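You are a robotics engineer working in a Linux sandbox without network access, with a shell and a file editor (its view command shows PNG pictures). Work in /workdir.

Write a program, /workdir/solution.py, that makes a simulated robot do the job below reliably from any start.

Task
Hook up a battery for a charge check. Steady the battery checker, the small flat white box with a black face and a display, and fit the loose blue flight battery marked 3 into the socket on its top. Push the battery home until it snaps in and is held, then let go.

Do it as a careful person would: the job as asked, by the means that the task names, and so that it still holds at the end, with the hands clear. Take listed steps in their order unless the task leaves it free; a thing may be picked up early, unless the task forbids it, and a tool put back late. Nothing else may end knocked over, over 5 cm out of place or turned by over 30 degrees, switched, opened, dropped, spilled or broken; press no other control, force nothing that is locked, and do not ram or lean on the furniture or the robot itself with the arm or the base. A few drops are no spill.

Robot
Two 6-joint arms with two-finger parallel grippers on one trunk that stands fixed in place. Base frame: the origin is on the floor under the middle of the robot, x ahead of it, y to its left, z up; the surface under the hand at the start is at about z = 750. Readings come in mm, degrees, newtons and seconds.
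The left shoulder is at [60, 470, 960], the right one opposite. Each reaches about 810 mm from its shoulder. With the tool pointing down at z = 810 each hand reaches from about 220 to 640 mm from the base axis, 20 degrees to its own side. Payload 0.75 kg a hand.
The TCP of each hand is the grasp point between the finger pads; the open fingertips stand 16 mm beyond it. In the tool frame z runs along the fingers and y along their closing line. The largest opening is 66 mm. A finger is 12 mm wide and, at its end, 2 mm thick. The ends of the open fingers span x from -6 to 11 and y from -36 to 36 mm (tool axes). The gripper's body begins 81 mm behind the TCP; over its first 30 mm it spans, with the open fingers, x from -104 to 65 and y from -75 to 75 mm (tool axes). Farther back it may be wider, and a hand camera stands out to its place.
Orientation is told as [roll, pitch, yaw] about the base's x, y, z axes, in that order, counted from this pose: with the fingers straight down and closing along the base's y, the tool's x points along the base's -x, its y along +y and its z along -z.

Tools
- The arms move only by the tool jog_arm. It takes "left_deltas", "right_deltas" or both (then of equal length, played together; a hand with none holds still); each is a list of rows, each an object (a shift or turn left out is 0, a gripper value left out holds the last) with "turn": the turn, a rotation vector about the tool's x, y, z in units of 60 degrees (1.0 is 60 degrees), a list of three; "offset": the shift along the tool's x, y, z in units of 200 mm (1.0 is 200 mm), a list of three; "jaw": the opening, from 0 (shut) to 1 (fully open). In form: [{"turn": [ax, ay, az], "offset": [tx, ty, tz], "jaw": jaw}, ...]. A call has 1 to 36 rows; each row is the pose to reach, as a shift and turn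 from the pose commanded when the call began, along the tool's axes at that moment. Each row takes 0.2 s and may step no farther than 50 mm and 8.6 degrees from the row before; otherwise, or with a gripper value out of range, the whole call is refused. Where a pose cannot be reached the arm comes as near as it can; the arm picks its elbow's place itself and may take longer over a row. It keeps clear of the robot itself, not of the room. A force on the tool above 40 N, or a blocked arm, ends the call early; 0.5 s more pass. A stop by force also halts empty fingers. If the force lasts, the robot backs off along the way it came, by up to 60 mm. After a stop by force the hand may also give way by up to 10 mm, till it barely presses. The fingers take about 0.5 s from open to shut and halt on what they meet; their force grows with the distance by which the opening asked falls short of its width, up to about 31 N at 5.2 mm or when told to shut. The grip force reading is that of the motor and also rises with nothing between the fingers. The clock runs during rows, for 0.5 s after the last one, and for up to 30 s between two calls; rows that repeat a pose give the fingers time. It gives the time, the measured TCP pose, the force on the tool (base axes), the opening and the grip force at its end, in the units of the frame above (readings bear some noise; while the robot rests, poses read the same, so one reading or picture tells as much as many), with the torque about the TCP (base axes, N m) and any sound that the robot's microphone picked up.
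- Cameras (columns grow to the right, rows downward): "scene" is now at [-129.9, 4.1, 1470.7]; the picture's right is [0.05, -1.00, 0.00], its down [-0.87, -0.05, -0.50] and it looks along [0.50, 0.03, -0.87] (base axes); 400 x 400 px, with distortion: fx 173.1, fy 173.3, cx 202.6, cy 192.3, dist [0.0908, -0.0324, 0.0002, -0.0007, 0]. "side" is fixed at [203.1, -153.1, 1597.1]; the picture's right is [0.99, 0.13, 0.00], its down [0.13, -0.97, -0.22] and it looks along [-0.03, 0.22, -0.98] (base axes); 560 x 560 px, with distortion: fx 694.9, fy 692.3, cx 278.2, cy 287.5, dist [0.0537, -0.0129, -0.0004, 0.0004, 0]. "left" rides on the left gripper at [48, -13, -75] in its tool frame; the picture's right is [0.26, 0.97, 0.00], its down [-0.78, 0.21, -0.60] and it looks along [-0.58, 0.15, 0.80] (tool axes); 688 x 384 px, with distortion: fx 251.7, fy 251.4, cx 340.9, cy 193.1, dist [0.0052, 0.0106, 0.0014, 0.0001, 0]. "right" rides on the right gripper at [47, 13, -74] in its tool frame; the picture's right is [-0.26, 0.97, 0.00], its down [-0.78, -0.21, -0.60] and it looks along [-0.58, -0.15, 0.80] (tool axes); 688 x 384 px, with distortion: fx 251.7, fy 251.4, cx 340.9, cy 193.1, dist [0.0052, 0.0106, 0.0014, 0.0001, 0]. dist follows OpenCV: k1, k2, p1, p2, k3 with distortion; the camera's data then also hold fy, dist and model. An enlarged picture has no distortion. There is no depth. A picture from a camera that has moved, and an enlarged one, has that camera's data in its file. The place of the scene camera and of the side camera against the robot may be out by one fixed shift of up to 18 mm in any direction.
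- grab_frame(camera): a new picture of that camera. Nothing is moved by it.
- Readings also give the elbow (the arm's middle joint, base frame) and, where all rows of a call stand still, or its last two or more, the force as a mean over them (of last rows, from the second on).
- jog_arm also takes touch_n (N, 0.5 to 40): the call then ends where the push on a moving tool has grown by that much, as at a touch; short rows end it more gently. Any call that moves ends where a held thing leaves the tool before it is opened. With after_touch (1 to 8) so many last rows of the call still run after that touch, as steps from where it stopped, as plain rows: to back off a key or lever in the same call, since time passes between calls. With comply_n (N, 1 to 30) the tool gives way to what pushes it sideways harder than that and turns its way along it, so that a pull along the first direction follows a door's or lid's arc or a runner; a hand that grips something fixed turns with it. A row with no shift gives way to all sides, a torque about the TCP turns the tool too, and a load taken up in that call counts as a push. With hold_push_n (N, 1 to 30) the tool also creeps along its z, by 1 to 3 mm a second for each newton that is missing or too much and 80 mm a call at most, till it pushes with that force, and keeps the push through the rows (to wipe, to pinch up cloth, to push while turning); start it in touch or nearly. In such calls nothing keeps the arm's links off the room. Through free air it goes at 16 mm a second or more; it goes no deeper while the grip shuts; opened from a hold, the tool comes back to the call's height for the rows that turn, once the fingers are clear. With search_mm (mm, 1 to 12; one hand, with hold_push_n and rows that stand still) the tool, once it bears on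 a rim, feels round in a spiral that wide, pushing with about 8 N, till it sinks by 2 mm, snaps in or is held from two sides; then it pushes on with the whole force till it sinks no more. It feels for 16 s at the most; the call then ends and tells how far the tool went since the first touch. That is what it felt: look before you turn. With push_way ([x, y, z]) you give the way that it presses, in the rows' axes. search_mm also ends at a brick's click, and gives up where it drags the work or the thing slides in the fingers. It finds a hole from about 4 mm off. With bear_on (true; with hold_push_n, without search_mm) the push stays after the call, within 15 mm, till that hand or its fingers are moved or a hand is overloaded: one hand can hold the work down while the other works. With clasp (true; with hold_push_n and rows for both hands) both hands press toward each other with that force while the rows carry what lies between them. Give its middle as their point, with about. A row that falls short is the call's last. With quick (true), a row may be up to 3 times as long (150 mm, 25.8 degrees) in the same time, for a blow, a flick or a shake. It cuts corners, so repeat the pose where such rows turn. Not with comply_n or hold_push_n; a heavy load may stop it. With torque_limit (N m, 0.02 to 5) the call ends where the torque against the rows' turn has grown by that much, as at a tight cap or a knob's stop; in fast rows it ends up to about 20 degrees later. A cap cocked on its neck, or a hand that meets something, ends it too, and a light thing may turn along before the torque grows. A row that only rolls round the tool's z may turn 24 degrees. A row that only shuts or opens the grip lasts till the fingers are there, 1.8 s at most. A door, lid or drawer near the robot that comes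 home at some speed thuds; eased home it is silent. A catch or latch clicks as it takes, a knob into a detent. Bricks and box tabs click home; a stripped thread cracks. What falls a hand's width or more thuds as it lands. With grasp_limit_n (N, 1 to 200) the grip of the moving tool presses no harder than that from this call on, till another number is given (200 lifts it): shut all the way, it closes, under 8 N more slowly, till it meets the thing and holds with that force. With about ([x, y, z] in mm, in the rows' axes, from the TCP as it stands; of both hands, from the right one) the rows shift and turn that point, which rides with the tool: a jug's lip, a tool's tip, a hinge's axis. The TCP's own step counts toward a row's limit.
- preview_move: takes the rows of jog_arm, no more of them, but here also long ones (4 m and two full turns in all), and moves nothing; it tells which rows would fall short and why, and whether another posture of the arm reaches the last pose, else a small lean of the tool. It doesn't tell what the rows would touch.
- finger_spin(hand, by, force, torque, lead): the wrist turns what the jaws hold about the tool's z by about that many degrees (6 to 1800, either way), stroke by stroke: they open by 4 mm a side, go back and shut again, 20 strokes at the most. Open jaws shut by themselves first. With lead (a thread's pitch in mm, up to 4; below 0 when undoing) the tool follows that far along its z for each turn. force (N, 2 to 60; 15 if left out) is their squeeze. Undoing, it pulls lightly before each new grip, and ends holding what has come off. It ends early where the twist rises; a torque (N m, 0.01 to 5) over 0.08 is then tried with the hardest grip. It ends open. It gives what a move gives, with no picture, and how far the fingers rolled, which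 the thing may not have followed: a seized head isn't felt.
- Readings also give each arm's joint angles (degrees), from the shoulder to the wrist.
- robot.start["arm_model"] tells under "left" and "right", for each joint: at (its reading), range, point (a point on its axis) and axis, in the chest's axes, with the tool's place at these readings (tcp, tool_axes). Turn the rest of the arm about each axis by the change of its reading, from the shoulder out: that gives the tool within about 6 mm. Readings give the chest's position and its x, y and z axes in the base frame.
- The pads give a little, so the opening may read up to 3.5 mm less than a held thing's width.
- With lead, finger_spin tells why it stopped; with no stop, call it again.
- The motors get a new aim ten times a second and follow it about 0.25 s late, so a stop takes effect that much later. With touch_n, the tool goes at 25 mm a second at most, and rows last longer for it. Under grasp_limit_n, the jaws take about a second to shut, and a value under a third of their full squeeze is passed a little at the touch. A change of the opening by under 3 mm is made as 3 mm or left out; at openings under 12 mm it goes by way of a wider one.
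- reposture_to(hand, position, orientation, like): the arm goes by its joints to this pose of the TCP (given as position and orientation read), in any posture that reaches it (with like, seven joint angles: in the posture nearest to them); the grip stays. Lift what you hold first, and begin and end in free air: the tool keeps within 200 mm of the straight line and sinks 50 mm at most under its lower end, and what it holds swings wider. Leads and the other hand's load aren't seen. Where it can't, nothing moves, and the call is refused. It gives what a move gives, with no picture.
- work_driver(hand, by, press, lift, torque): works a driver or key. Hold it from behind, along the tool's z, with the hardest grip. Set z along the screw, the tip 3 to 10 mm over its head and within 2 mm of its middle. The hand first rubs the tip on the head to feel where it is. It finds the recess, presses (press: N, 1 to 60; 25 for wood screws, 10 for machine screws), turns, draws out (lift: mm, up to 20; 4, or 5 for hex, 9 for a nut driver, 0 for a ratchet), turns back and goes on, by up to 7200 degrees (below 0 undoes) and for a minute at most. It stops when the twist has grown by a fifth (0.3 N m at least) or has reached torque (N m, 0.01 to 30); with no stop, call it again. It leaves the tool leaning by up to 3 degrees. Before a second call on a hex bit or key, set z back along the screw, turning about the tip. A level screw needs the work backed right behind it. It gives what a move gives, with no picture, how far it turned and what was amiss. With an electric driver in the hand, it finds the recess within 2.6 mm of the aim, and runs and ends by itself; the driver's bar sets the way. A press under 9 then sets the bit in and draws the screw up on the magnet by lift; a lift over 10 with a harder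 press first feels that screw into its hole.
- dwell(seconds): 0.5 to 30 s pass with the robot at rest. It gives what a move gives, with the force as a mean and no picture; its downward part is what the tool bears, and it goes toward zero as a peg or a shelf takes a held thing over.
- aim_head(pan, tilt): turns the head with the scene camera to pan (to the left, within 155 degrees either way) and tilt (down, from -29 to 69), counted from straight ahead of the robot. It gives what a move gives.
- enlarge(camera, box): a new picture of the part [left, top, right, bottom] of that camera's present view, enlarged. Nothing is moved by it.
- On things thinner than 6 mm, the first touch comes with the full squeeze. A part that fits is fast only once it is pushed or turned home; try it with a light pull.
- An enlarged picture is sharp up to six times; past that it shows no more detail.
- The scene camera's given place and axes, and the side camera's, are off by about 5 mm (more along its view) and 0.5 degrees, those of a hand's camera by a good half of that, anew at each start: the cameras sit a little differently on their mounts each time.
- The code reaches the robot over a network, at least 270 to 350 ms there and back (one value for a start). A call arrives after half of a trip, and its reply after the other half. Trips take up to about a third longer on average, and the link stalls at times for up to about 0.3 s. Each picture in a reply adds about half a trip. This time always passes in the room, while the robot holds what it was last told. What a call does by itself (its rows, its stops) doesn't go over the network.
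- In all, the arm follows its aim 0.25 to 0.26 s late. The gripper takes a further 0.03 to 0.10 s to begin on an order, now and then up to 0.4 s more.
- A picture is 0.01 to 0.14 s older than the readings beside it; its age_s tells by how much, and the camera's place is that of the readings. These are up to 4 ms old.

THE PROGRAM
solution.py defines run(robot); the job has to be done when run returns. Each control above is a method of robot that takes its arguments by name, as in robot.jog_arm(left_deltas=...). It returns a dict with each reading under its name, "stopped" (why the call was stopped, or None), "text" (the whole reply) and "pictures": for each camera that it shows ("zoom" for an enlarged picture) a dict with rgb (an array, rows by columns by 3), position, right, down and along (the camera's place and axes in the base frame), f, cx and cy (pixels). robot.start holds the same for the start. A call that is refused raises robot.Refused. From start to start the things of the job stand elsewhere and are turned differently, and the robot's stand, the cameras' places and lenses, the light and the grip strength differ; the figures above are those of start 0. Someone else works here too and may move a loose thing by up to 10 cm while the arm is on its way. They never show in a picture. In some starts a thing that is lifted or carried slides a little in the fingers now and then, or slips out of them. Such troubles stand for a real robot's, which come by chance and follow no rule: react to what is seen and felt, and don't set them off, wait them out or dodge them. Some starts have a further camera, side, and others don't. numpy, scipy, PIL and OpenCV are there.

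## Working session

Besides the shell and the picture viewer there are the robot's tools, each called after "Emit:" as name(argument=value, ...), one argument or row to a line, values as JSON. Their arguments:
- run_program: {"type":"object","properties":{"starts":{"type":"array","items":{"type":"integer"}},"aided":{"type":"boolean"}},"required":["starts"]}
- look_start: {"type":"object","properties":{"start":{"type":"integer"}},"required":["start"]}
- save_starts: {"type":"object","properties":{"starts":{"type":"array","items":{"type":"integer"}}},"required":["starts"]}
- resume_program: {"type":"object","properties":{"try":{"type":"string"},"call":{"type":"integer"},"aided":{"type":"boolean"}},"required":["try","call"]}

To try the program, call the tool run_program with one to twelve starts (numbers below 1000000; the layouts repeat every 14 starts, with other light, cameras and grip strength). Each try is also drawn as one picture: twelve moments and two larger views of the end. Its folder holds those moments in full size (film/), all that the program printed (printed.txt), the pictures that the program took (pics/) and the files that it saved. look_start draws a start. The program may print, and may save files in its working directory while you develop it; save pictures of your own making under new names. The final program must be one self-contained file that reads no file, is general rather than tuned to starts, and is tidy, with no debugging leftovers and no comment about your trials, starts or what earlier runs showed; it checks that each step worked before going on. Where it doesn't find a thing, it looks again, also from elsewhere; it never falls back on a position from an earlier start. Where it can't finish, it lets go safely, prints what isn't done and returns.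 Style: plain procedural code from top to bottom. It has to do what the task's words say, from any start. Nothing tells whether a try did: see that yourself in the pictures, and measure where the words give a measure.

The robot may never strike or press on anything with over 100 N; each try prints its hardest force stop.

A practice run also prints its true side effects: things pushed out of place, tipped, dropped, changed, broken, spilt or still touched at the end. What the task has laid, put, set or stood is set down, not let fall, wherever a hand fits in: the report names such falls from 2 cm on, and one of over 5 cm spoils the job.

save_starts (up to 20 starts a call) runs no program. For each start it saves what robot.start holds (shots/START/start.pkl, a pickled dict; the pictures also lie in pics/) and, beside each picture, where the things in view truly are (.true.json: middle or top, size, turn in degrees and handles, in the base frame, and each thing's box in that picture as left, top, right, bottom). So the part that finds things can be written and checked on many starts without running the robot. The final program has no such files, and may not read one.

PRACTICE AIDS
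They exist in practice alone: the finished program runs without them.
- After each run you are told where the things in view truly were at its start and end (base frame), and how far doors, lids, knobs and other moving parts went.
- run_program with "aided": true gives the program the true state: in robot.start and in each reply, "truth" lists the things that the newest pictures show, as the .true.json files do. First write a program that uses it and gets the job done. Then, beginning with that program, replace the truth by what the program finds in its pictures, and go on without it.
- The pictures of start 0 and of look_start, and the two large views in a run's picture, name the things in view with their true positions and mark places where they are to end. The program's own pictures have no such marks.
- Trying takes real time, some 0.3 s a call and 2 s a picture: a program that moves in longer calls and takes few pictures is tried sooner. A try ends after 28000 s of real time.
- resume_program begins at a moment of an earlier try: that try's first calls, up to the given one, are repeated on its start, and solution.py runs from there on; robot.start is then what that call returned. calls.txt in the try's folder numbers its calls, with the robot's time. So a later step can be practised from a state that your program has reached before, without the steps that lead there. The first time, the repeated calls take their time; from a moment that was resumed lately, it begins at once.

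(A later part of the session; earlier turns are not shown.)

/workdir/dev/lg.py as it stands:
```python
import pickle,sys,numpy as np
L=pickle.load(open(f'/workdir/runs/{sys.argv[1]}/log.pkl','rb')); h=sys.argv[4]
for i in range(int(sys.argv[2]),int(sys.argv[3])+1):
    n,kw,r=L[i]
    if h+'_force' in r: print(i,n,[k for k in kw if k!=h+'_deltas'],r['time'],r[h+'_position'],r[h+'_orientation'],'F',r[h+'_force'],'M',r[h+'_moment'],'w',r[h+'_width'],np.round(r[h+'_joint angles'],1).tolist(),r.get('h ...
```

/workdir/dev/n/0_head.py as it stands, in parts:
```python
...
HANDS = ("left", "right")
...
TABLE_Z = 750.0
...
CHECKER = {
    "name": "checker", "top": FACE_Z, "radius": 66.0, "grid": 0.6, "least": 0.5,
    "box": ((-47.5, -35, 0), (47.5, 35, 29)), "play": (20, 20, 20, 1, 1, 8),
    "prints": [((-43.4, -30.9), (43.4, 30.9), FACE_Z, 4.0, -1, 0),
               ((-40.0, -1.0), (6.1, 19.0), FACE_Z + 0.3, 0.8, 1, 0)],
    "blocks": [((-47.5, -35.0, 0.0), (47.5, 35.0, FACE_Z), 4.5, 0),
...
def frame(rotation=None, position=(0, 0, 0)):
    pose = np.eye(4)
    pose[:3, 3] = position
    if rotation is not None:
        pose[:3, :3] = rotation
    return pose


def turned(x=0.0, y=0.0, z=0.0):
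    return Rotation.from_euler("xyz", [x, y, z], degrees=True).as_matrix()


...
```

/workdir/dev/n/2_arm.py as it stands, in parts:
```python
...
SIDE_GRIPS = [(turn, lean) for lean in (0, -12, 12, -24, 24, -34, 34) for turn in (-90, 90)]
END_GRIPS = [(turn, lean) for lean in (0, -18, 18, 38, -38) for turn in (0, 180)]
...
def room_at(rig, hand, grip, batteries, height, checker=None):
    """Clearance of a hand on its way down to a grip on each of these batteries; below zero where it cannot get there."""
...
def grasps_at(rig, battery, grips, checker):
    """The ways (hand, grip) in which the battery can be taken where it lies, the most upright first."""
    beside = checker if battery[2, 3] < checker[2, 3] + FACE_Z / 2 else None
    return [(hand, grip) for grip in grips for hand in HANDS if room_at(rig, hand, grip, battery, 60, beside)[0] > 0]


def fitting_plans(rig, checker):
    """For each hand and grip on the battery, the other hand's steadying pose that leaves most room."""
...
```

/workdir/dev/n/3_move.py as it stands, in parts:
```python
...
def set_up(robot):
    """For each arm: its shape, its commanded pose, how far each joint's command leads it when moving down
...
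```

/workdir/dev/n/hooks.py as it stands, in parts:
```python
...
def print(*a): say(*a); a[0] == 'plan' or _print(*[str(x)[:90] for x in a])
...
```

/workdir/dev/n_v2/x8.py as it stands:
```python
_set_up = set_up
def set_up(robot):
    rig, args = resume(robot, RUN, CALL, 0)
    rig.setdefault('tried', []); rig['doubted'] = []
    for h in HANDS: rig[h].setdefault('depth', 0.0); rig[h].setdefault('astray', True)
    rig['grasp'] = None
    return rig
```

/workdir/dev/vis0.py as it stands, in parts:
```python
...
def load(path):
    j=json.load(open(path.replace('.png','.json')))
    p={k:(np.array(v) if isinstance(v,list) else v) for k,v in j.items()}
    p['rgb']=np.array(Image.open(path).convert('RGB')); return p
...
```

```bash
cd /workdir; cat dev/tr.sh dev/flow.sh dev/n/resume.py dev/n/x8.py dev/raw.py; cut -c1-230 runs/032_start61/trace.txt | sed -n 1,110p
```

```text
#!/bin/bash
# usage: tr.sh run from to
sed -n "${2:-1},${3:-999}p" /workdir/runs/$1/trace.txt | grep -v " scene " | sed -E 's/ +/ /g; s/\[ /[/g; s/ t[0-9]+ / /; s/left/L/; s/right/R/' | cut -c1-190
#!/bin/bash
for d in /workdir/runs/$1*; do echo "$(basename $d): $(grep -E '^--|Setb|While|DROP|!' $d/trace.txt | grep -E 'grasp|turn_over|Setb|push_home|While|DROP|!|steady' | sed 's/-- //; s/left/L/g; s/right/R/g; s/Setback: the/SB/; s/  */ /g' | cut -c1-70 | tr '\n' '|' | cut -c1-900)"; done
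def resume(robot, run, call, start):
    st = pickle.load(open(f'/workdir/runs/{run}/log.pkl', 'rb'))
    n, arms, more = pickle.load(open(f'/workdir/runs/{run}/state{call}.pkl', 'rb'))
    blank = lambda p, s: dict(p, rgb=np.zeros(s + (3,), np.uint8))
    pics = st[0][2]['pictures']
    rig = {'robot': robot, 'reply': [r for _, _, r in st[:call + 1] if 'left_position' in r][-1], 'laid': False, 'scene': dict(lens=blank(pics['scene'], (400, 400)), offset=np.zeros(3), rise=0.0)}
    for h in HANDS: rig[h] = dict(arms[h], lens=blank(pics[h], (384, 688)))
    rig.update({k: v for k, v in more.items() if k != 'args'}); rig.setdefault('fit', 'left')
    return rig, more['args']
_set_up = set_up
def set_up(robot):
    rig, args = resume(robot, RUN, CALL, 0)
    rig.setdefault('tried', []); rig['missed'] = []
    for h in HANDS: rig[h].setdefault('depth', 0.0); rig[h].setdefault('astray', True)
    rig['grasp'] = None
    return rig
import pickle,cv2,numpy as np,sys
from PIL import Image
N=pickle.load(open(f'/workdir/runs/{sys.argv[1]}/notes.pkl','rb'))
idx=[int(a) for a in sys.argv[2:]]; W=Image.new('RGB',(2*560,(len(idx)+1)//2*313))
for k,i in enumerate(idx):
    m=cv2.imdecode(N[i][0]['rgb'],1); m=cv2.resize(m,(int(m.shape[1]*313/m.shape[0]),313),interpolation=cv2.INTER_AREA)
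    cv2.putText(m,N[i][2],(3,308),0,.45,(255,255,0),1); W.paste(Image.fromarray(m),(k%2*560,k//2*313))
W.save('/tmp/m.jpg',quality=90)
-- carry_on c0
0 c1 t0 scene C0.87 [285.8 -27.6 747.4] [  0.7  -0.3 -73.3]
1 c2 t0 scene C0.76 [284.8 -27.7 748.3] [  0.5  -0.3 -73.4]
2 c3 t0 scene B0.67 [307.1  50.6 750.1] [  0.    0.  -90.5]
3 c4 t0 scene B0.81 [307.2  51.  750.3] [  0.   -0.  -90.5]
plan right (-90, 0) 31 23 False [-46.3  29.7  31.7] [146.4 -33.4   5.4]
-- grasp c5 left (0, 0)
4 c7 t16 left B0.91 [300.8  54.5 751. ] [ -0.2   0.3 -84.5] tip [ 1.5  7.3 63.9]
5 c9 t19 left B1.00 [301.   54.8 749.7] [ -0.4   1.1 -84.5] tip [ 0.9  0.7 32.5]
6 c11 t22 left B1.00 [301.3  54.8 749.5] [ -0.4   1.3 -84.5] tip [-1.5 -0.1 16.8]
touch left [7.5 5.8 3.2 1.3 1.3 1.3] Fz [ 4  4  5  6 10 11]
7 c18 t31 left B1.00 [301.4  54.6 749.5] [ -0.4   1.6 -84.5] tip [ 0.9 -0.1  1.4]
depth left -1.7
8 c22 t37 left B1.00 [301.2  55.7 750.6] [ -0.2   1.7 -84.5] tip [-0.7  0.1  0. ]
9 c25 t42 left B1.00 [301.2  55.8 750.6] [ -0.3   1.7 -84.5] tip [-0.4  0.2  1.3]
-- raise_to_carry c27
-- draw_back c30
-- raise_to_carry c31
-- carry_on c33
10 c34 t59 scene C0.87 [285.8 -27.6 748.9] [  0.6  -0.3 -73.3]
11 c35 t59 scene C0.75 [284.7 -27.7 750.1] [  0.5  -0.3 -73.4]
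12 c36 t59 left B0.85 [313.2 283.7 792.6] [  0.1   3.4 -61.6] tip [-1.2 -0.7  2.5]
plan right (-90, 0) 31 23 False [-46.3  29.7  31.7] [146.4 -33.4   5.4]
-- set_down c36 ('left', (0, 0)) ('right', (-90, 0))
touch left [ 5.4  2.6  0.4 -1.  -4.6 -6.4 -6.6 -6.7] Fz [2 4 4 5 4 6 8 9]
letgo [ 0.9 -0.7  0.2] [ 1.3 -0.5 -1.8] [0.5 1.  3.5] [ 2.3 -2.2 12.4] [ 1.8 -1.  33.9]
-- draw_back c52
-- carry_on c54
13 c55 t99 scene C0.87 [285.8 -27.6 748.8] [  0.7  -0.3 -73.3]
14 c56 t99 scene C0.75 [284.7 -27.6 750.1] [  0.5  -0.2 -73.4]
15 c57 t99 scene B0.78 [397.4   3.9 750.3] [-0.  -0.  -4.9]
16 c58 t99 scene B0.81 [397.3   3.6 750.3] [-0.  -0.  -4.7]
plan right (-90, 0) 31 23 True [-46.3  29.7  31.7] [146.4 -33.4   5.4]
-- grasp c58 right (-90, 0)
17 c61 t113 right B0.93 [394.8  15.5 746.1] [ 0.   0.9 -6.7] tip [  4.4 -13.7  68.9]
18 c63 t117 right B0.90 [391.1  13.5 743.5] [-0.2  1.2 -6.5] tip [ 3.8  1.7 32.8]
19 c65 t120 right B0.85 [390.4  12.8 743.9] [-0.2  0.6 -6.5] tip [ 0.7 -1.3 17. ]
touch right [5.6 5.8 6.  5.9 6.1 5.2 5.1] Fz [-2  0  3  2  4  5 10]
20 c73 t130 right B0.81 [389.7  12.2 744.2] [ 0.2  0.2 -6.5] tip [ 0.3 -1.1  4.9]
depth right -6.1
21 c77 t136 right B0.80 [390.9  15.9 749.3] [ 0.5  0.  -6.4] tip [-0.6 -4.4  1.8]
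-- raise_to_carry c79
   ! 84 ['stopped in row 12 (right hand): the held thing left the tool; the commanded pose is now the measured one']
Setback: the right arm was held up (stopped in row 12 (right hand): the held thing left the tool; the commanded pose is now the measured one)
-- draw_back c84
-- carry_on c91
22 c92 t166 scene C0.87 [285.8 -27.6 748.7] [  0.7  -0.3 -73.3]
23 c93 t166 scene C0.75 [284.7 -27.7 750. ] [  0.5  -0.2 -73.4]
24 c94 t166 scene B0.50 [ 439.7 -133.4  750.3] [ -0.    0.  139.5]
25 c95 t166 scene B0.46 [ 439.8 -133.4  750.1] [ -0.    0.  139.4]
plan right (-90, 0) 31 23 True [-46.3  29.7  31.7] [146.4 -33.4   5.4]
-- grasp c95 right (-90, 0)
26 c97 t178 right B0.65 [ 432.1 -121.9  743.2] [ -0.7   1.9 137.5] tip [-3.5  2.  59.5]
27 c100 t184 right B0.61 [ 429.6 -121.6  745.2] [ -2.3   2.7 137.6] tip [-3.8 -2.6 24.9]
28 c103 t189 right B0.59 [ 426.8 -123.9  752.5] [ -1.9   2.1 137.7] tip [-1.6 -7.3 24. ]
29 c105 t192 right B0.59 [ 427.2 -124.2  753.2] [ -1.4   1.9 137.6] tip [-1.1 -5.1 31.3]
30 c108 t197 right B0.60 [ 426.4 -124.6  752.5] [ -1.4   2.3 137.5] tip [-1.1 -5.5 16.8]
touch right [13.7 13.7 13.6 13.5] Fz [12 16 18 21]
31 c113 t204 right B0.59 [ 426.3 -124.2  752.2] [ -1.5   2.8 137.5] tip [-2.1 -7.3 13.6]
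Setback: the right hand has come to rest on something else
-- draw_back c113
-- carry_on c119
32 c120 t219 scene C0.86 [285.8 -27.6 748.8] [  0.7  -0.3 -73.3]
33 c121 t219 scene C0.75 [284.7 -27.6 750. ] [  0.5  -0.2 -73.4]
34 c122 t219 scene B0.00 [ 439.1 -132.5  750.1] [ -0.   0. 135.]
35 c123 t219 scene B0.00 [475.3 155.8 750. ] [  0.   -0.  -88.3]
36 c124 t219 scene B0.50 [ 439.7 -133.5  750.3] [ -0.    0.  139.4]
37 c125 t219 scene B0.46 [ 439.8 -133.4  750.1] [ -0.    0.  139.4]
plan right (-90, 0) 31 23 True [-46.3  29.7  31.7] [146.4 -33.4   5.4]
-- grasp c125 right (-90, 0)
38 c127 t234 right B0.62 [ 432.  -121.6  743. ] [ -1.    1.8 137.4] tip [-3.5 -1.  60.1]
39 c129 t238 right B0.63 [ 429.4 -121.6  745.4] [ -1.4   3.6 137.5] tip [-3.2 -4.7 27.7]
40 c132 t243 right B0.60 [ 426.  -123.8  751.6] [ -1.7   3.7 137.6] tip [-3.  -8.3 13.5]
41 c135 t248 right B0.60 [ 425.9 -124.   752.7] [ -2.1   4.1 137.4] tip [ 0.8 -2.4 14.4]
touch right [13.1 13.  12.9 12.7] Fz [10 14 17 20]
42 c140 t255 right B0.60 [ 426.  -123.8  752.2] [ -2.1   4.7 137.3] tip [-0.5 -5.1 13.1]
Setback: the right hand has come to rest on something else
-- draw_back c140
-- carry_on c146
43 c147 t270 scene C0.87 [285.7 -27.6 748.9] [  0.6  -0.3 -73.3]
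44 c148 t270 scene C0.75 [284.7 -27.7 750. ] [  0.5  -0.3 -73.4]
45 c149 t270 scene B0.35 [ 443.1 -126.2  749.9] [  0.   -0.  138.7]
46 c150 t270 scene B0.29 [ 444.8 -127.7  750. ] [  0.   0. 139.]
47 c151 t270 scene B0.00 [475.4 155.7 750. ] [  0.   -0.  -88.3]
48 c152 t270 scene B0.38 [ 443.5 -127.9  750. ] [ -0.   -0.  133.5]
49 c153 t270 scene B0.49 [ 439.7 -133.4  750.2] [ -0.    0.  139.5]
plan right (-90, 0) 31 23 True [-46.3  29.7  31.7] [146.4 -33.4   5.4]
-- grasp c153 right (-90, 0)
50 c155 t286 right B0.61 [ 431.7 -121.5  743.2] [ -1.    0.8 137.3] tip [-2.7 -0.2 59.3]
51 c157 t290 right B0.63 [ 429.4 -121.7  745.2] [ -1.4   3.1 137.5] tip [-3.1 -5.3 27.8]
52 c160 t295 right B0.59 [ 426.2 -124.   752. ] [ -1.9   3.2 137.5] tip [-2.6 -7.8 13.4]
53 c163 t301 right B0.59 [ 426.2 -124.3  752.8] [ -2.1   3.6 137.4] tip [-0.1 -2.5 14.6]
touch right [12.9 12.7 12.6 12.5] Fz [10 12 19 19]
54 c168 t308 right B0.60 [ 426.2 -124.   752.2] [ -2.2   4.  137.4] tip [-0.5 -5.3 13.1]
Setback: the right hand has come to rest on something else
-- draw_back c168
-- carry_on c174
55 c175 t322 scene C0.87 [285.8 -27.6 748.7] [  0.7  -0.3 -73.3]
56 c176 t322 scene C0.75 [284.7 -27.6 750. ] [  0.5  -0.2 -73.4]
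57 c177 t322 scene B0.35 [ 443.2 -126.1  750. ] [ -0.   -0.  138.8]
58 c178 t322 scene B0.28 [ 444.9 -127.5  750. ] [  0.   0. 139.]
59 c179 t322 scene B0.00 [475.4 155.7 750. ] [  0.   -0.  -88.3]
60 c180 t322 scene B0.50 [ 439.7 -133.5  750.3] [ -0.    0.  139.4]
61 c181 t322 scene B0.32 [ 445.2 -128.1  750.1] [ -0.    0.  142.2]
62 c182 t322 scene B0.28 [249.5  -9.4 750. ] [   0.     0.  -161.3]
63 c183 t322 scene B0.00 [243.7 -12.  750. ] [ 0.  -0.  16.6]
64 c184 t322 scene B0.75 [ 439.7 -133.5  750.3] [ -0.    0.  139.7]
65 c185 t322 scene B0.75 [ 439.8 -133.4  750. ] [  0.   -0.  -40.6]
66 c186 t322 scene B0.69 [ 435.6 -130.2  750.2] [  0.   -0.  -40.5]
67 c187 t322 scene B0.40 [ 420.6 -124.1  750. ] [ -0.    0.  -40.9]
```

```bash
cd /workdir; python3 dev/t12.py 2>&1 | tail -30; cat dev/t12.py; ls shots | tr '\n' ' '; python3 - <<'E'
import json,glob
f=sorted(glob.glob('/workdir/shots/5/**/*.true.json',recursive=True))
print(f)
for x in json.load(open(f[0])) if isinstance(json.load(open(f[0])),list) else json.load(open(f[0])).items(): print(x)
E
```

```text
0 [250.0, -112.0] 119.0 [300.0, 100.0] l-90/0:27(10) l-90/12:23(11) l-90/0:22(10) l90/-12:21(11)
1 [314.0, 24.0] 177.0 [250.0, 150.0] l-90/12:38(21) l-90/12:35(20) l-90/0:23(20) l-90/0:27(20)
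2 [292.0, -45.0] 5.0 [250.0, 150.0] l-90/-24:26(17) l-90/-12:25(18) l-90/-24:26(17) l-90/-12:25(18)
3 [284.0, -10.0] 76.0 [300.0, 100.0] l90/12:33(17) l90/0:29(19) l90/0:21(17) l90/0:29(19)
4 [276.0, -23.0] 129.0 [300.0, 150.0] l-90/0:27(16) l-90/0:31(16) l-90/0:27(16) l-90/0:31(16)
5 [277.0, -29.0] -74.0 [300.0, 50.0] r-90/0:31*(16) r-90/0:31*(18) r-90/0:31*(16) r-90/0:31*(18)
6 [285.0, -45.0] -21.0 [300.0, 100.0] l-90/-12:13(10) l-90/-24:16(13) l-90/-12:13(10) l-90/-24:16(12)
7 [380.0, -37.0] 178.0 [250.0, 150.0] l-90/0:27(18) l-90/12:28(17) l-90/0:27(18) l-90/0:18(17)
8 [264.0, -70.0] 50.0 [350.0, 50.0] l90/0:29(12) l90/0:29(14) l90/0:29(12) l90/0:29(13)
9 [367.0, -2.0] 56.0 [300.0, 100.0] l90/0:29(10) l-90/0:27(8) l90/0:29(10) l-90/0:27(7)
10 [349.0, 19.0] -152.0 [300.0, 150.0] l90/-24:35(14) l90/-24:35(13) l90/-24:35(14) l90/-24:35(13)
11 [370.0, -35.0] 158.0 [300.0, 50.0] l-90/12:38(13) l-90/12:37(13) l-90/0:23(13) l-90/0:27(13)
12 [299.0, -69.0] 161.0 [300.0, 150.0] l-90/12:39(11) l-90/12:39(11) l-90/0:23(11) l-90/0:23(11)
13 [272.0, -91.0] 132.0 [350.0, 100.0] l-90/0:27(14) l-90/0:31(15) l-90/0:27(14) l-90/0:31(15)
import sys,pickle,json,glob
exec(''.join(open(f).read() for f in sorted(glob.glob('dev/n/[0-4]*.py'))))
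class R: start=pickle.load(open('shots/0/start.pkl','rb'))
rig=set_up(R)
for s in range(14):
    t={}
    for f in glob.glob(f'shots/{s}/pics/*.true.json'): t.update({x['name']:x for x in json.load(open(f))['things']})
    c,b=t['battery checker'],t.get('number 3 flight battery',dict(centre=[250.,150.],yaw=-90)); out=[]
    for PRESS_DEPTH in (0,8):
      for dx in (-8,12):
        C,B=(frame(turned(z=k['yaw']),[k['centre'][0]+dx,k['centre'][1],750]) for k in (c,b))
        P=fitting_plans(rig,C); G=grasps_at(rig,B,SIDE_GRIPS+END_GRIPS,C)
        p=max(P,key=lambda plan: plan["merit"] + 15 * ((plan["fit"], plan["grip"]) in G)) if P else None
        out.append(f"{p['fit'][0]}{p['grip'][0]}/{p['grip'][1]}:{p['room']:.0f}{'' if (p['fit'],p['grip']) in G else '*'}({len(P)})" if p else 'NONE')
    print(s,c['centre'][:2],c['yaw'],b['centre'][:2],*out)
0 1 10 11 12 13 14 15 16 17 18 19 2 20 23 28 3 31 32 34 36 4 5 6 7 8 9 ['/workdir/shots/5/pics/000_left.true.json', '/workdir/shots/5/pics/000_right.true.json', '/workdir/shots/5/pics/000_scene.true.json', '/workdir/shots/5/pics/000_side.true.json']
('time_s', 0.0)
('things', [{'name': 'battery checker', 'centre': [277.0, -29.0, 764.0], 'size': [95.0, 70.0, 29.0], 'yaw': -74.0, 'tilt': 0, 'foot_top_z': [750.0, 779.0]}, {'name': 'bench scale tare button', 'centre': [474.0, -205.0, 769.0], 'handles': [[474.0, -205.0, 771.0]], 'moves': 'slides', 'axis': [0.0, 0.0, -1.0], 'now': -0.0, 'shut_open': [0.0, 2.0], 'box': [-25, 91, 0, 108]}, {'name': 'white remote flight mode switch', 'centre': [490.0, 226.0, 787.0], 'handles': [[490.0, 226.0, 787.0]], 'moves': 'slides', 'axis': [0.08, -1.0, 0.0], 'now': 4.0, 'shut_open': [0.0, 8.0], 'box': [339, 167, 346, 171]}, {'name': 'white remote throttle stick', 'centre': [502.0, 269.0, 802.0], 'handles':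 [[501.0, 269.0, 804.0]], 'moves': 'turns', 'axis': [-0.08, 1.0, 0.0], 'pivot': [508.0, 270.0, 780.0], 'now': -0.0, 'shut_open': [0.0, 32.0], 'box': [366, 181, 379, 194]}, {'name': 'white remote elevator stick', 'centre': [515.0, 180.0, 803.0], 'handles': [[515.0, 180.0, 805.0]], 'moves': 'turns', 'axis': [0.08, -1.0, 0.0], 'pivot': [515.0, 180.0, 780.0], 'now': 0.0, 'shut_open': [0.0, 22.0], 'box': [301, 179, 313, 193]}, {'name': 'bench scale', 'centre': [560.0, -150.0, 759.0], 'size': [170.0, 220.0, 18.0], 'yaw': -90.0, 'tilt': 0, 'foot_top_z': [750.0, 768.0], 'box': [-27, 77, 136, 156]}, {'name': 'white remote power button', 'centre': [508.0, 226.0, 786.0], 'handles': [[508.0, 226.0, 787.0]], 'moves': 'slides', 'axis': [0.0, 0.0, -1.0], 'now': -0.0, 'shut_open': [0.0, 1.0], 'box': [337, 176, 346, 183]}, {'name': 'white remote aileron gimbal', 'centre': [515.0, 180.0, 786.0], 'moves': 'turns', 'axis': [-1.0, -0.08, 0.0], 'pivot': [515.0, 180.0, 780.0], 'now': 0.0, 'shut_open': [-22.0, 22.0], 'box': [303, 175, 314, 183]}, {'name': 'white remote rudder gimbal', 'centre': [508.0, 270.0, 786.0], 'moves': 'turns', 'axis': [-1.0, -0.08, 0.0], 'pivot': [508.0, 270.0, 780.0], 'now': 0.0, 'shut_open': [-22.0, 22.0], 'box': [365, 179, 375, 186]}, {'name': 'remote control', 'centre': [488.0, 224.0, 768.0], 'size': [157.0, 107.0, 35.0], 'yaw': -85.0, 'tilt': 0, 'foot_top_z': [750.0, 785.0], 'box': [285, 121, 400, 195]}, {'name': 'number 3 flight battery', 'centre': [300.0, 50.0, 754.0], 'size': [20.0, 46.0, 9.0], 'yaw': -90.0, 'tilt': 0, 'foot_top_z': [750.0, 759.0]}, {'name': 'balsa sheet', 'centre': [540.0, -380.0, 753.0], 'size': [200.0, 75.0, 6.0], 'yaw': -96.0, 'tilt': 0, 'foot_top_z': [750.0, 756.0]}, {'name': 'balsa offcut', 'centre': [689.0, -94.0, 753.0], 'size': [70.0, 8.0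, 6.0], 'yaw': -98.0, 'tilt': 0, 'foot_top_z': [750.0, 756.0]}, {'name': 'port sport plane propeller', 'centre': [711.0, 0.0, 796.0], 'moves': 'turns', 'axis': [-1.0, -0.1, 0.0], 'pivot': [711.0, 0.0, 796.0], 'now': -0.0, 'shut_open': [0.0, 360.0]}, {'name': 'thrust stand knob', 'centre': [759.0, -97.0, 784.0], 'handles': [[759.0, -97.0, 787.0]], 'moves': 'turns', 'axis': [0.0, 0.0, -1.0], 'pivot': [759.0, -97.0, 776.0], 'now': 0.0, 'shut_open': [0.0, 180.0]}, {'name': 'thrust stand switch', 'centre': [759.0, -205.0, 780.0], 'handles': [[759.0, -205.0, 781.0]], 'moves': 'slides', 'axis': [0.0, -1.0, 0.0], 'now': 0.0, 'shut_open': [0.0, 10.0]}])
```

```bash
cd /workdir; python3 - <<'E'
import json,glob,numpy as np
for s in range(14):
    t={}
    for f in glob.glob(f'shots/{s}/pics/*.true.json'): t.update({x['name']:x for x in json.load(open(f))['things']})
    out=[]
    for n,x in t.items():
        if 'size' in x and n not in ('battery checker','number 3 flight battery'):
            c=np.array(x['centre'][:2]); a=np.radians(x['yaw']); R=np.array([[np.cos(a),-np.sin(a)],[np.sin(a),np.cos(a)]])
            P=np.array([c+R@(np.array([i,j])*x['size'][:2]/2) for i in (-1,1) for j in (-1,1)])
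            if P[:,0].min()<500: out.append(f"{n[:14]} x>{P[:,0].min():.0f} y{P[:,1].min():.0f}..{P[:,1].max():.0f} h{x['foot_top_z'][1]-750:.0f}")
    print(s,t['battery checker']['centre'][:2],t.get('number 3 flight battery',{}).get('centre'),'|'.join(out))
E
```

```text
0 [250.0, -112.0] [300.0, 100.0, 754.0] remote control x>428 y191..357 h35|bench scale x>450 y-185..-15 h18|balsa sheet x>492 y-433..-227 h6
1 [314.0, 24.0] None remote control x>378 y241..407 h35
2 [292.0, -45.0] None remote control x>428 y141..307 h35
3 [284.0, -10.0] [300.0, 100.0, 754.0] bench scale x>450 y-185..-15 h18|remote control x>428 y191..357 h35|balsa sheet x>492 y-433..-227 h6
4 [276.0, -23.0] [300.0, 150.0, 754.0] remote control x>428 y241..407 h35|bench scale x>450 y-135..35 h18|balsa sheet x>492 y-383..-177 h6
5 [277.0, -29.0] [300.0, 50.0, 754.0] bench scale x>450 y-235..-65 h18|remote control x>428 y141..307 h35|balsa sheet x>492 y-483..-277 h6
6 [285.0, -45.0] [300.0, 100.0, 754.0] remote control x>428 y191..357 h35|bench scale x>450 y-185..-15 h18|balsa sheet x>492 y-433..-227 h6
7 [380.0, -37.0] None remote control x>428 y191..357 h35
8 [264.0, -70.0] [350.0, 50.0, 754.0] remote control x>478 y141..307 h35
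9 [367.0, -2.0] [300.0, 100.0, 754.0] remote control x>428 y191..357 h35|bench scale x>450 y-185..-15 h18
10 [349.0, 19.0] [300.0, 150.0, 754.0] bench scale x>450 y-135..35 h18|remote control x>428 y241..407 h35|balsa sheet x>492 y-383..-177 h6
11 [370.0, -35.0] [300.0, 50.0, 754.0] bench scale x>450 y-235..-65 h18|remote control x>428 y141..307 h35|balsa sheet x>492 y-483..-277 h6
12 [299.0, -69.0] [300.0, 150.0, 754.0] remote control x>428 y241..407 h35|bench scale x>450 y-135..35 h18|balsa sheet x>492 y-383..-177 h6
13 [272.0, -91.0] [350.0, 100.0, 754.0] remote control x>478 y191..357 h35
```

```bash
cd /workdir; python3 dev/lg.py 032_start61 76 86 right | cut -c1-250; cat runs/032_start61/calls.txt | sed -n 76,86p | cut -c1-200
```

```text
76 jog_arm [] 135.8 [389.3, 6.7, 767.1] [-0.3, -0.2, -96.4] F [-16.0, -22.5, 2.9] M [0.13, -0.22, 0.0] w 40.0 [55.3, 61.6, 0.0, 44.5, 0.2, 74.1, 151.7] 
78 jog_arm [] 137.7 [390.1, 7.7, 771.1] [-0.2, -0.2, -96.4] F [-18.0, -26.2, 2.1] M [0.3, -0.32, 0.02] w 40.0 [55.3, 61.6, 0.0, 43.8, 0.2, 74.9, 151.7] 
79 jog_arm [] 139.8 [390.2, 8.1, 771.4] [-0.3, -0.1, -96.5] F [-14.7, -19.0, 2.5] M [0.23, -0.27, -0.02] w 19.0 [55.3, 61.6, 0.0, 43.6, 0.2, 74.9, 151.6] 
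80 jog_arm [] 142.1 [389.0, 6.2, 774.9] [-0.7, -0.9, -96.5] F [-2.7, -3.8, -4.1] M [0.27, -0.23, 0.05] w 19.0 [55.3, 61.6, 0.0, 43.0, 0.2, 76.4, 151.7] 
81 jog_arm [] 144.1 [389.3, 7.0, 779.7] [-0.4, -0.5, -96.4] F [7.4, 9.2, -5.4] M [-0.01, -0.12, 0.03] w 19.0 [55.3, 61.0, 0.0, 43.3, 0.2, 76.3, 151.7] 
82 jog_arm [] 146.8 [389.6, 6.9, 812.4] [-0.6, -0.8, -96.4] F [-3.0, -3.8, -7.4] M [0.28, -0.3, -0.02] w 19.0 [55.3, 58.9, 0.0, 41.0, 0.2, 81.0, 151.7] 
83 jog_arm [] 148.9 [391.0, 8.8, 820.1] [0.0, 0.7, -96.7] F [20.3, 29.5, -2.9] M [-0.39, 0.18, 0.04] w 19.0 [55.2, 57.2, 0.0, 42.8, 0.4, 79.3, 151.8] 
84 jog_arm [] 152.5 [383.9, -154.1, 829.4] [-0.2, 1.3, -107.8] F [2.2, 1.7, 0.6] M [-0.25, 0.26, 0.0] w 0.0 [43.9, 29.0, 0.0, 94.2, 0.9, 55.7, 151.2] 
85 jog_arm [] 153.7 [383.9, -154.1, 829.5] [-0.2, 1.3, -107.8] F [1.8, 1.9, -1.4] M [0.03, -0.03, 0.01] w 0.0 [43.9, 29.0, 0.0, 94.2, 0.9, 55.7, 151.2] 
86 jog_arm [] 156.2 [383.0, -155.0, 841.4] [-0.2, 1.2, -107.8] F [0.0, 0.0, -8.9] M [0.24, -0.35, 0.02] w 0.0 [44.0, 27.7, 0.0, 93.9, 0.9, 57.5, 151.2] 
76 135.8 s jog_arm
77 136.1 s enlarge
78 137.7 s jog_arm
79 139.8 s jog_arm
80 142.1 s jog_arm
81 144.1 s jog_arm
82 146.8 s jog_arm
83 148.9 s jog_arm
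84 152.5 s jog_arm
85 153.7 s jog_arm
86 156.2 s jog_arm
```

```bash
cd /workdir; cat > dev/c1.py <<'E'
import sys,glob,pickle,re,numpy as np
from scipy.spatial.transform import Rotation
exec(open('dev/n/0_head.py').read())
for d in sorted(glob.glob(f'runs/{sys.argv[1]}*')):
    L=pickle.load(open(d+'/log.pkl','rb')); tr=open(d+'/trace.txt').read()
    out=[]; base={}
    for i,(n,kw,r) in enumerate(L):
        if n!='jog_arm': continue
        for h in HANDS:
            if h+'_deltas' not in kw: continue
            w=r[h+'_width']; z=r[h+'_position'][2]
            if (15<w<23 or 42<w<50) and r[h+'_grip_force']>8:
                if h not in base: base[h]=z; out.append(f'| {h[0]}')
                if len(kw[h+'_deltas'])>9 or z-base[h]>35: out.append(f"{z-base[h]:.0f}")
            else: base.pop(h,None)
    print(d[5:],*out)
E
python3 dev/c1.py 03[02]; grep -h " scene C" runs/03[0-2]*/trace.txt | awk '{print substr($5,2,3)}' | sort | uniq -c | tr '\n' ' '; echo; for d in runs/03[02]*; do grep -m2 " scene B" $d/trace.txt | awk '{printf "%s ", $5}'; done
```

```text
030_start36 | l 46 59 56 50 38
030_start40 | l 45 51 55 51 38 37 48 67 54 36
030_start41 | l 43 54 56 51 37
030_start43 | l 44 50 52 48 40
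030_start44 | l 45 56 48 38 38
030_start46 | l 45 52 54 46
032_start56 | l 44 54 55 48 | l
032_start57 | l 44 53 53 45 44 36 40
032_start59 | l 45 54 55 47 44 46 46
032_start61 | l 44 44 42 47 | r 41 49
032_start62 | l 45 55 46
032_start63 | l 47 56 57 47 45 46 47 47
032_start66 | l 45 52 48 37
032_start67 | l 46 58 58 48
     25 0.7      57 0.8      32 0.9 
B0.62 B0.53 B0.20 B0.69 B0.72 B0.79 B0.17 B0.85 B0.63 B0.68 B0.20 B0.63 B0.59 B0.63 B0.12 B0.84 B0.62 B0.66 B0.67 B0.81 B0.72 B0.73 B0.65 B0.75 B0.21 B0.76 B0.54 B0.75 
```

```bash
cd /workdir; dev/flow.sh 032_start56; grep -v " scene " runs/032_start56/trace.txt | sed -n '/push_home/,/draw_back/p' | cut -c1-200 | head -40
```

```text
032_start56: grasp c5 L (-90, 0)|steady c30 R|push_home c60| ! 66 ['heard: snap']| ! 69 ['heard: pop']|steady c86 R|grasp c102 L (90, -12)| ! 126 ['heard: snap']|push_home c128| ! 140 ['heard: snap']|
-- push_home c60
19 c61 t109 left C0.97 B0.99 C [ 249.4 -114.   750.8] 120.1 rel [ 0.9 -1.8  1.4] [-0.1 -0.2  0.6] tip [ 0.8 -2.7  4. ] F [13.8 -4.4  3.7]
20 c63 t112 left C0.97 B0.99 C [ 249.3 -113.9  750.8] 120.2 rel [ 0.7 -1.7  1.3] [ 0.  -0.2  0.6] tip [ 0.7 -2.6  3.9] F [23.9 -6.4  6.7]
21 c65 t114 left C0.97 B0.98 C [ 249.1 -114.   750.6] 120.2 rel [ 0.2 -1.4  1.2] [ 0.1 -0.2  0.5] tip [-0.1 -2.4  3.7] F [-2.9 -0.3 10. ]
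   ! 66 ['heard: snap']
22 c67 t117 left C0.97 B0.98 C [ 249.1 -114.   750.6] 120.3 rel [ 0.3 -1.9  0.3] [ 0.1 -0.2  0.5] tip [-0.1 -3.2  2.8] F [ 5.4 -1.2 14.9] LIT
   ! 69 ['heard: pop']
letgo [ 0.  -0.1  0.1] [ 0.6 -0.2  1. ] [1.1 0.6 6.2] [0.1 0.9 9.7] [ 1.1 -0.8 36.7]
23 c73 t128 left C0.98 B1.00 C [ 250.1 -114.4  750.9] 120.5 rel [-0.3 -1.4  0.4] [0.1 0.1 0.5] tip [-1.3 -3.3 39.3] F [-13.1   3.5  -6. ]
24 c74 t128 right C0.94 [ 254.7 -118.7  746. ] [ -0.2   2.2 117.6] tip [-33.   18.2  23. ]
-- draw_back c75
-- push_home c128
39 c129 t221 left C0.77 B0.99 C [ 250.1 -111.9  749.5] 121.9 rel [ 0.4 -2.3  1.8] [-0.   0.1 -0.3] tip [-0.2 -7.4  5.4] F [-28.3   5.1  -6.3]
40 c131 t224 left C0.76 B0.98 C [ 250.4 -111.8  749.3] 122.0 rel [-0.1 -1.8  1.6] [ 0.2  0.3 -0.4] tip [-0.3 -6.3  5.5] F [-23.    3.1  -4.8]
41 c133 t226 left C0.76 B0.96 C [ 250.3 -111.9  749.3] 122.0 rel [-0.9 -1.5  1.5] [ 0.3  0.6 -0.5] tip [-1.4 -6.1  5.4] F [-15.9   2.   -2. ]
42 c135 t228 left C0.76 B0.96 C [ 250.4 -111.8  749.7] 122.0 rel [-0.5 -2.1  1.6] [-0.   0.5 -0.2] tip [-1.1 -6.3  4.9] F [ 9.4 -1.9 -1.1]
43 c137 t230 left C0.76 B0.96 C [ 250.4 -112.1  749.4] 122.1 rel [-0.4 -2.5  3.1] [-0.   0.4 -0.7] tip [-0.7 -7.   6.7] F [28.4 -4.2  2.7]
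44 c139 t233 left C0.75 B0.98 C [ 250.5 -112.   749.2] 122.1 rel [-0.7 -2.4  2.6] [ 0.1  0.5 -0.6] tip [-1.1 -6.9  6.5] F [-9.1  0.8  6.7]
   ! 140 ['heard: snap']
45 c141 t235 left C0.76 B0.99 C [ 250.6 -112.4  749.4] 122.1 rel [ 0.  -2.7  1.8] [ 0.1  0.4 -0.5] tip [-0.3 -7.2  5.8] F [ 2.  -1.8  6.5]
letgo [ 0.1  0.3 -0.3] [-0.1  0.3  0.5] [1.1 0.9 6.6] [-0.4  0.6 12. ] [ 0.4 -0.6 37. ]
46 c147 t246 left C0.82 B0.99 C [ 252.2 -110.9  750.6] 122.0 rel [ 0.3 -2.6  1.2] [-0.5  0.7  0. ] tip [-1.5 -6.  41.1] F [-14.4   2.1  -6.4] LIT
-- draw_back c147
```

```bash
cd /workdir; python3 dev/lg.py 032_start56 64 72 left | cut -c1-130;  python3 dev/lg.py 032_start56 120 146 left | cut -c1-130; python3 - <<'E'
import pickle,glob
for d in sorted(glob.glob('runs/0[23]*/log.pkl')):
    L=pickle.load(open(d,'rb'))
    h=[(i,r.get('heard')) for i,(n,kw,r) in enumerate(L) if r.get('heard')]
    if any(x[1]!='snap' for x in h) or len(h)!=1: print(d[5:-8],h)
E
grep -v " scene " runs/032_start56/trace.txt | sed -n '/grasp c102/,/push_home/p' | cut -c1-200
```

```text
64 jog_arm [] 114.3 [240.0, -85.8, 790.2] [-1.9, -4.0, 31.1] F [1.6, -2.2, 10.0] M [0.42, 0.03, 0.07] w 18.6 [73.5, 59.8, 0.0, 43.
66 jog_arm [] 116.6 [240.6, -85.6, 789.3] [-1.9, -4.0, 31.1] F [-1.8, 5.5, 14.8] M [0.57, 0.22, 0.03] w 18.6 [73.5, 59.9, 0.0, 43.
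68 jog_arm [] 118.9 [240.6, -85.7, 789.4] [-2.0, -4.1, 31.2] F [-3.9, 12.7, 5.6] M [-0.12, 0.21, 0.02] w 18.6 [73.5, 59.9, 0.0, 43
69 jog_arm [] 121.3 [241.2, -85.8, 790.3] [-2.0, -4.2, 31.1] F [3.5, -8.0, 1.0] M [0.17, 0.18, 0.05] w 39.9 [73.5, 59.9, 0.0, 43.4
70 jog_arm [] 123.8 [241.7, -85.0, 795.5] [-1.6, -4.4, 31.1] F [-2.7, 6.3, -6.1] M [-0.39, -0.08, 0.01] w 39.9 [73.5, 59.9, 0.0, 4
71 jog_arm [] 125.8 [240.7, -84.7, 799.0] [-1.4, -4.2, 31.2] F [7.8, -27.8, -6.1] M [0.37, 0.0, 0.05] w 39.9 [73.5, 59.5, 0.0, 42.
72 jog_arm [] 128.3 [241.7, -86.4, 826.0] [-2.1, -4.1, 31.3] F [3.7, -13.1, -5.8] M [-0.23, -0.04, 0.01] w 39.9 [73.4, 57.6, 0.0, 
120 jog_arm [] 211.5 [238.7, -85.7, 790.6] [1.0, -11.7, -148.2] F [-8.8, 20.6, 0.6] M [-0.07, -0.09, 0.01] w 39.9 [68.3, 57.2, 0.0
123 jog_arm [] 213.8 [239.2, -84.6, 790.8] [0.8, -11.4, -148.2] F [-8.6, 20.1, -0.2] M [-0.42, -0.03, 0.11] w 39.9 [68.3, 57.2, 0.
124 jog_arm [] 215.7 [240.0, -84.5, 791.0] [0.9, -11.2, -148.3] F [-6.5, 15.6, 1.2] M [-0.1, 0.06, 0.04] w 18.6 [68.3, 57.3, 0.0, 
126 jog_arm [] 218.6 [240.1, -84.6, 791.0] [1.2, -12.6, -148.5] F [6.8, -18.7, -6.7] M [0.04, -0.34, 0.08] w 18.6 [67.8, 56.9, 0.0
127 jog_arm [] 220.7 [240.6, -84.0, 791.0] [1.5, -13.0, -148.4] F [10.6, -26.9, -5.7] M [0.62, 0.01, -0.13] w 18.6 [67.7, 56.4, 0.
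130 jog_arm [] 223.6 [240.0, -84.6, 790.9] [1.7, -13.2, -148.5] F [9.5, -21.3, -4.3] M [0.43, 0.02, -0.12] w 18.6 [67.7, 56.3, 0.0
132 jog_arm [] 225.8 [240.2, -85.6, 790.8] [2.0, -13.3, -148.7] F [6.7, -14.6, -1.7] M [0.49, 0.09, -0.09] w 18.6 [67.7, 56.2, 0.0
134 jog_arm [] 228.2 [240.3, -85.2, 790.7] [1.9, -13.0, -148.3] F [-3.4, 8.9, -1.3] M [-0.39, -0.12, 0.08] w 18.6 [67.8, 56.2, 0.0
136 jog_arm [] 230.4 [240.7, -84.8, 792.2] [1.8, -13.0, -148.8] F [-11.5, 26.4, 2.1] M [-0.27, -0.24, 0.08] w 18.6 [67.7, 56.2, 0.
138 jog_arm [] 232.7 [241.0, -85.1, 791.7] [1.9, -13.1, -148.6] F [4.2, -8.0, 6.9] M [0.53, 0.07, -0.17] w 18.6 [67.7, 56.2, 0.0, 
140 jog_arm [] 235.0 [240.9, -84.6, 791.2] [1.8, -13.2, -148.4] F [0.5, 2.8, 6.4] M [0.26, 0.03, -0.07] w 18.6 [67.6, 56.2, 0.0, 5
142 jog_arm [] 236.8 [241.0, -84.3, 790.9] [1.8, -13.1, -148.4] F [-5.9, 14.4, 4.9] M [-0.28, -0.05, 0.11] w 18.6 [67.6, 56.2, 0.0
143 jog_arm [] 239.1 [240.8, -84.3, 791.7] [1.7, -13.2, -148.4] F [-8.8, 18.2, -0.7] M [-0.32, -0.24, 0.05] w 39.9 [67.6, 56.3, 0.
144 jog_arm [] 241.8 [242.0, -83.7, 797.8] [1.7, -12.9, -148.3] F [1.1, -2.5, -8.6] M [-0.36, -0.12, 0.09] w 39.9 [67.6, 55.7, 0.0
145 jog_arm [] 243.8 [240.5, -84.0, 803.2] [1.5, -13.3, -148.3] F [-0.2, 1.1, -7.4] M [-0.32, -0.28, 0.04] w 39.9 [67.6, 55.3, 0.0
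146 jog_arm [] 246.2 [241.3, -85.2, 828.2] [1.8, -13.3, -148.6] F [5.9, -13.4, -6.3] M [-0.17, 0.02, 0.03] w 39.9 [67.6, 53.6, 0.0
020_start7 [(70, 'snap'), (73, 'pop'), (146, 'snap')]
024_start20 []
026_start12 []
026_start13 []
027_start12 []
028_start36 []
031_start47 []
032_start56 [(66, 'snap'), (69, 'pop'), (126, 'snap'), (140, 'snap')]
032_start61 []
-- grasp c102 left (90, -12)
31 c105 t189 left B0.97 [237.8 -86.9 771.9] [ -0.8   0.6 121.6] tip [-2.7 -7.5 63.6]
32 c107 t192 left B0.96 [237.5 -86.7 771.3] [ -0.9   0.7 121.9] tip [-1.4 -4.1 34.5]
33 c109 t195 left B0.95 [237.3 -86.6 770.7] [ -0.6   0.8 122. ] tip [ 0.2 -3.8 19.2]
touch left [ 7.2  4.7  2.6  0.2 -1.  -1.3 -1.4] Fz [ 6  4  4  5  6 12 13]
34 c117 t205 left B1.00 [237.5 -86.6 770. ] [ -0.3   0.8 122. ] tip [-0.7 -2.1  0.5]
depth left 1.4
35 c121 t212 left B1.00 [237.7 -86.3 770.2] [ -0.4   0.7 122.2] tip [-0.4 -2.8  3.7]
36 c122 t212 left B1.00 [237.7 -86.3 770.2] [ -0.4   0.5 122.2] tip [-0.4 -2.9  3.7]
37 c125 t216 left C0.78 B1.00 C [ 249.9 -112.2  749.5] 121.9 rel [ 0.5 -3.2  1.9] [-1.8 -0.7  0.1] tip [ 0.  -7.5  5.5] F [16.7 -2.7  1.6]
-- lay c125
   ! 126 ['heard: snap']
38 c128 t221 left C0.76 B0.96 C [ 250.4 -112.   749.3] 122.0 rel [ 0.4 -2.8  1.7] [ 0.   0.1 -0.3] tip [ 0.1 -7.3  5.7] F [-28.3   5.1  -6.3]
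-- push_home c128
```

```bash
cd /workdir; cat > dev/t13.py <<'E'
import sys,pickle,json,glob
exec(''.join(open(f).read() for f in sorted(glob.glob('dev/n/[0-4]*.py'))))
class R: start=pickle.load(open('shots/5/start.pkl','rb'))
rig=set_up(R)
checker=frame(turned(z=-73.4),(284.7,-27.7,750))
plans=fitting_plans(rig,checker)
print([(p['fit'],p['grip'],round(p['merit']),round(p['room'])) for p in plans])
B=frame(turned(z=-90.5),(307,51,750))
G=grasps_at(rig,B,SIDE_GRIPS+END_GRIPS,checker); print(G)
for grasps in ([G[0],('right',(-90,0))],):
    places = np.array([frame(turned(z=yaw), (x, y, TABLE_Z)) for x in range(250, 391, 20) for y in range(-200, 141, 20) for yaw in range(0, 360, 15)])
    outside = np.abs((places[:, :3, 3] - checker[:3, 3]) @ checker[:3, :2]) - CHECKER["box"][1][:2]
    merit = np.minimum(np.linalg.norm(np.maximum(outside, 0), axis=1) - 55, 25)
    for hand, grip in grasps: merit = np.minimum(merit, room_at(rig, hand, grip, places, 60, checker))
    M=merit.reshape(8,18,24).max(2)
    print('     ',*[f'{y:4d}' for y in range(-200,141,20)])
    for x,row in zip(range(250,391,20),M): print(x,' ',*[f'{max(v,-99):4.0f}' for v in row])
E
python3 dev/t13.py
```

```text
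[('left', (-90, 0), 8, 0), ('left', (90, -12), 18, 6), ('left', (-90, 12), 12, 8), ('left', (90, 12), 10, 5), ('left', (90, -24), 24, 17), ('right', (-90, 0), 41, 31), ('right', (90, 0), 38, 22), ('right', (-90, -12), 32, 26), ('right', (90, -12), 38, 37), ('right', (-90, 12), 35, 25), ('right', (90, 12), 32, 25), ('right', (-90, -24), 28, 27), ('right', (90, -24), 27, 18), ('right', (90, 24), 28, 27), ('right', (-90, -34), 25, 27), ('right', (90, 34), 24, 25)]
[('left', (0, 0)), ('right', (0, 0)), ('left', (180, 0)), ('right', (180, 0)), ('left', (0, -18)), ('left', (180, -18)), ('right', (180, -18)), ('left', (180, 18)), ('left', (180, 38)), ('left', (0, -38))]
      -200 -180 -160 -140 -120 -100  -80  -60  -40  -20    0   20   40   60   80  100  120  140
250    -99  -99  -99  -99  -99  -97  -42  -48  -53  -55  -55  -47  -28   -9   10  -71  -99  -99
270    -99  -99  -99  -99  -99  -99  -55  -55  -55  -55  -55  -53  -33  -14    5  -99  -99  -99
290    -99  -99  -99  -99  -99  -99  -59  -55  -55  -55  -55  -55  -39  -20  -39  -99  -99  -99
310    -99  -99  -99  -99  -99  -99  -99  -55  -55  -55  -55  -52  -42  -22  -99  -99  -99  -99
330    -99  -99  -99  -99  -99  -99  -99  -55  -50  -44  -39  -33  -27  -27  -99  -99  -99  -99
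350    -99  -99  -99  -99  -99  -99  -99  -99  -31  -25  -20  -14   -8  -99  -99  -99  -99  -99
370    -99  -99  -99  -99  -99  -99  -99  -99  -62   -6   -0    5  -41  -99  -99  -99  -99  -99
390    -99  -99  -99  -99  -99  -99  -99  -99  -99  -20   19   -4  -99  -99  -99  -99  -99  -99
```

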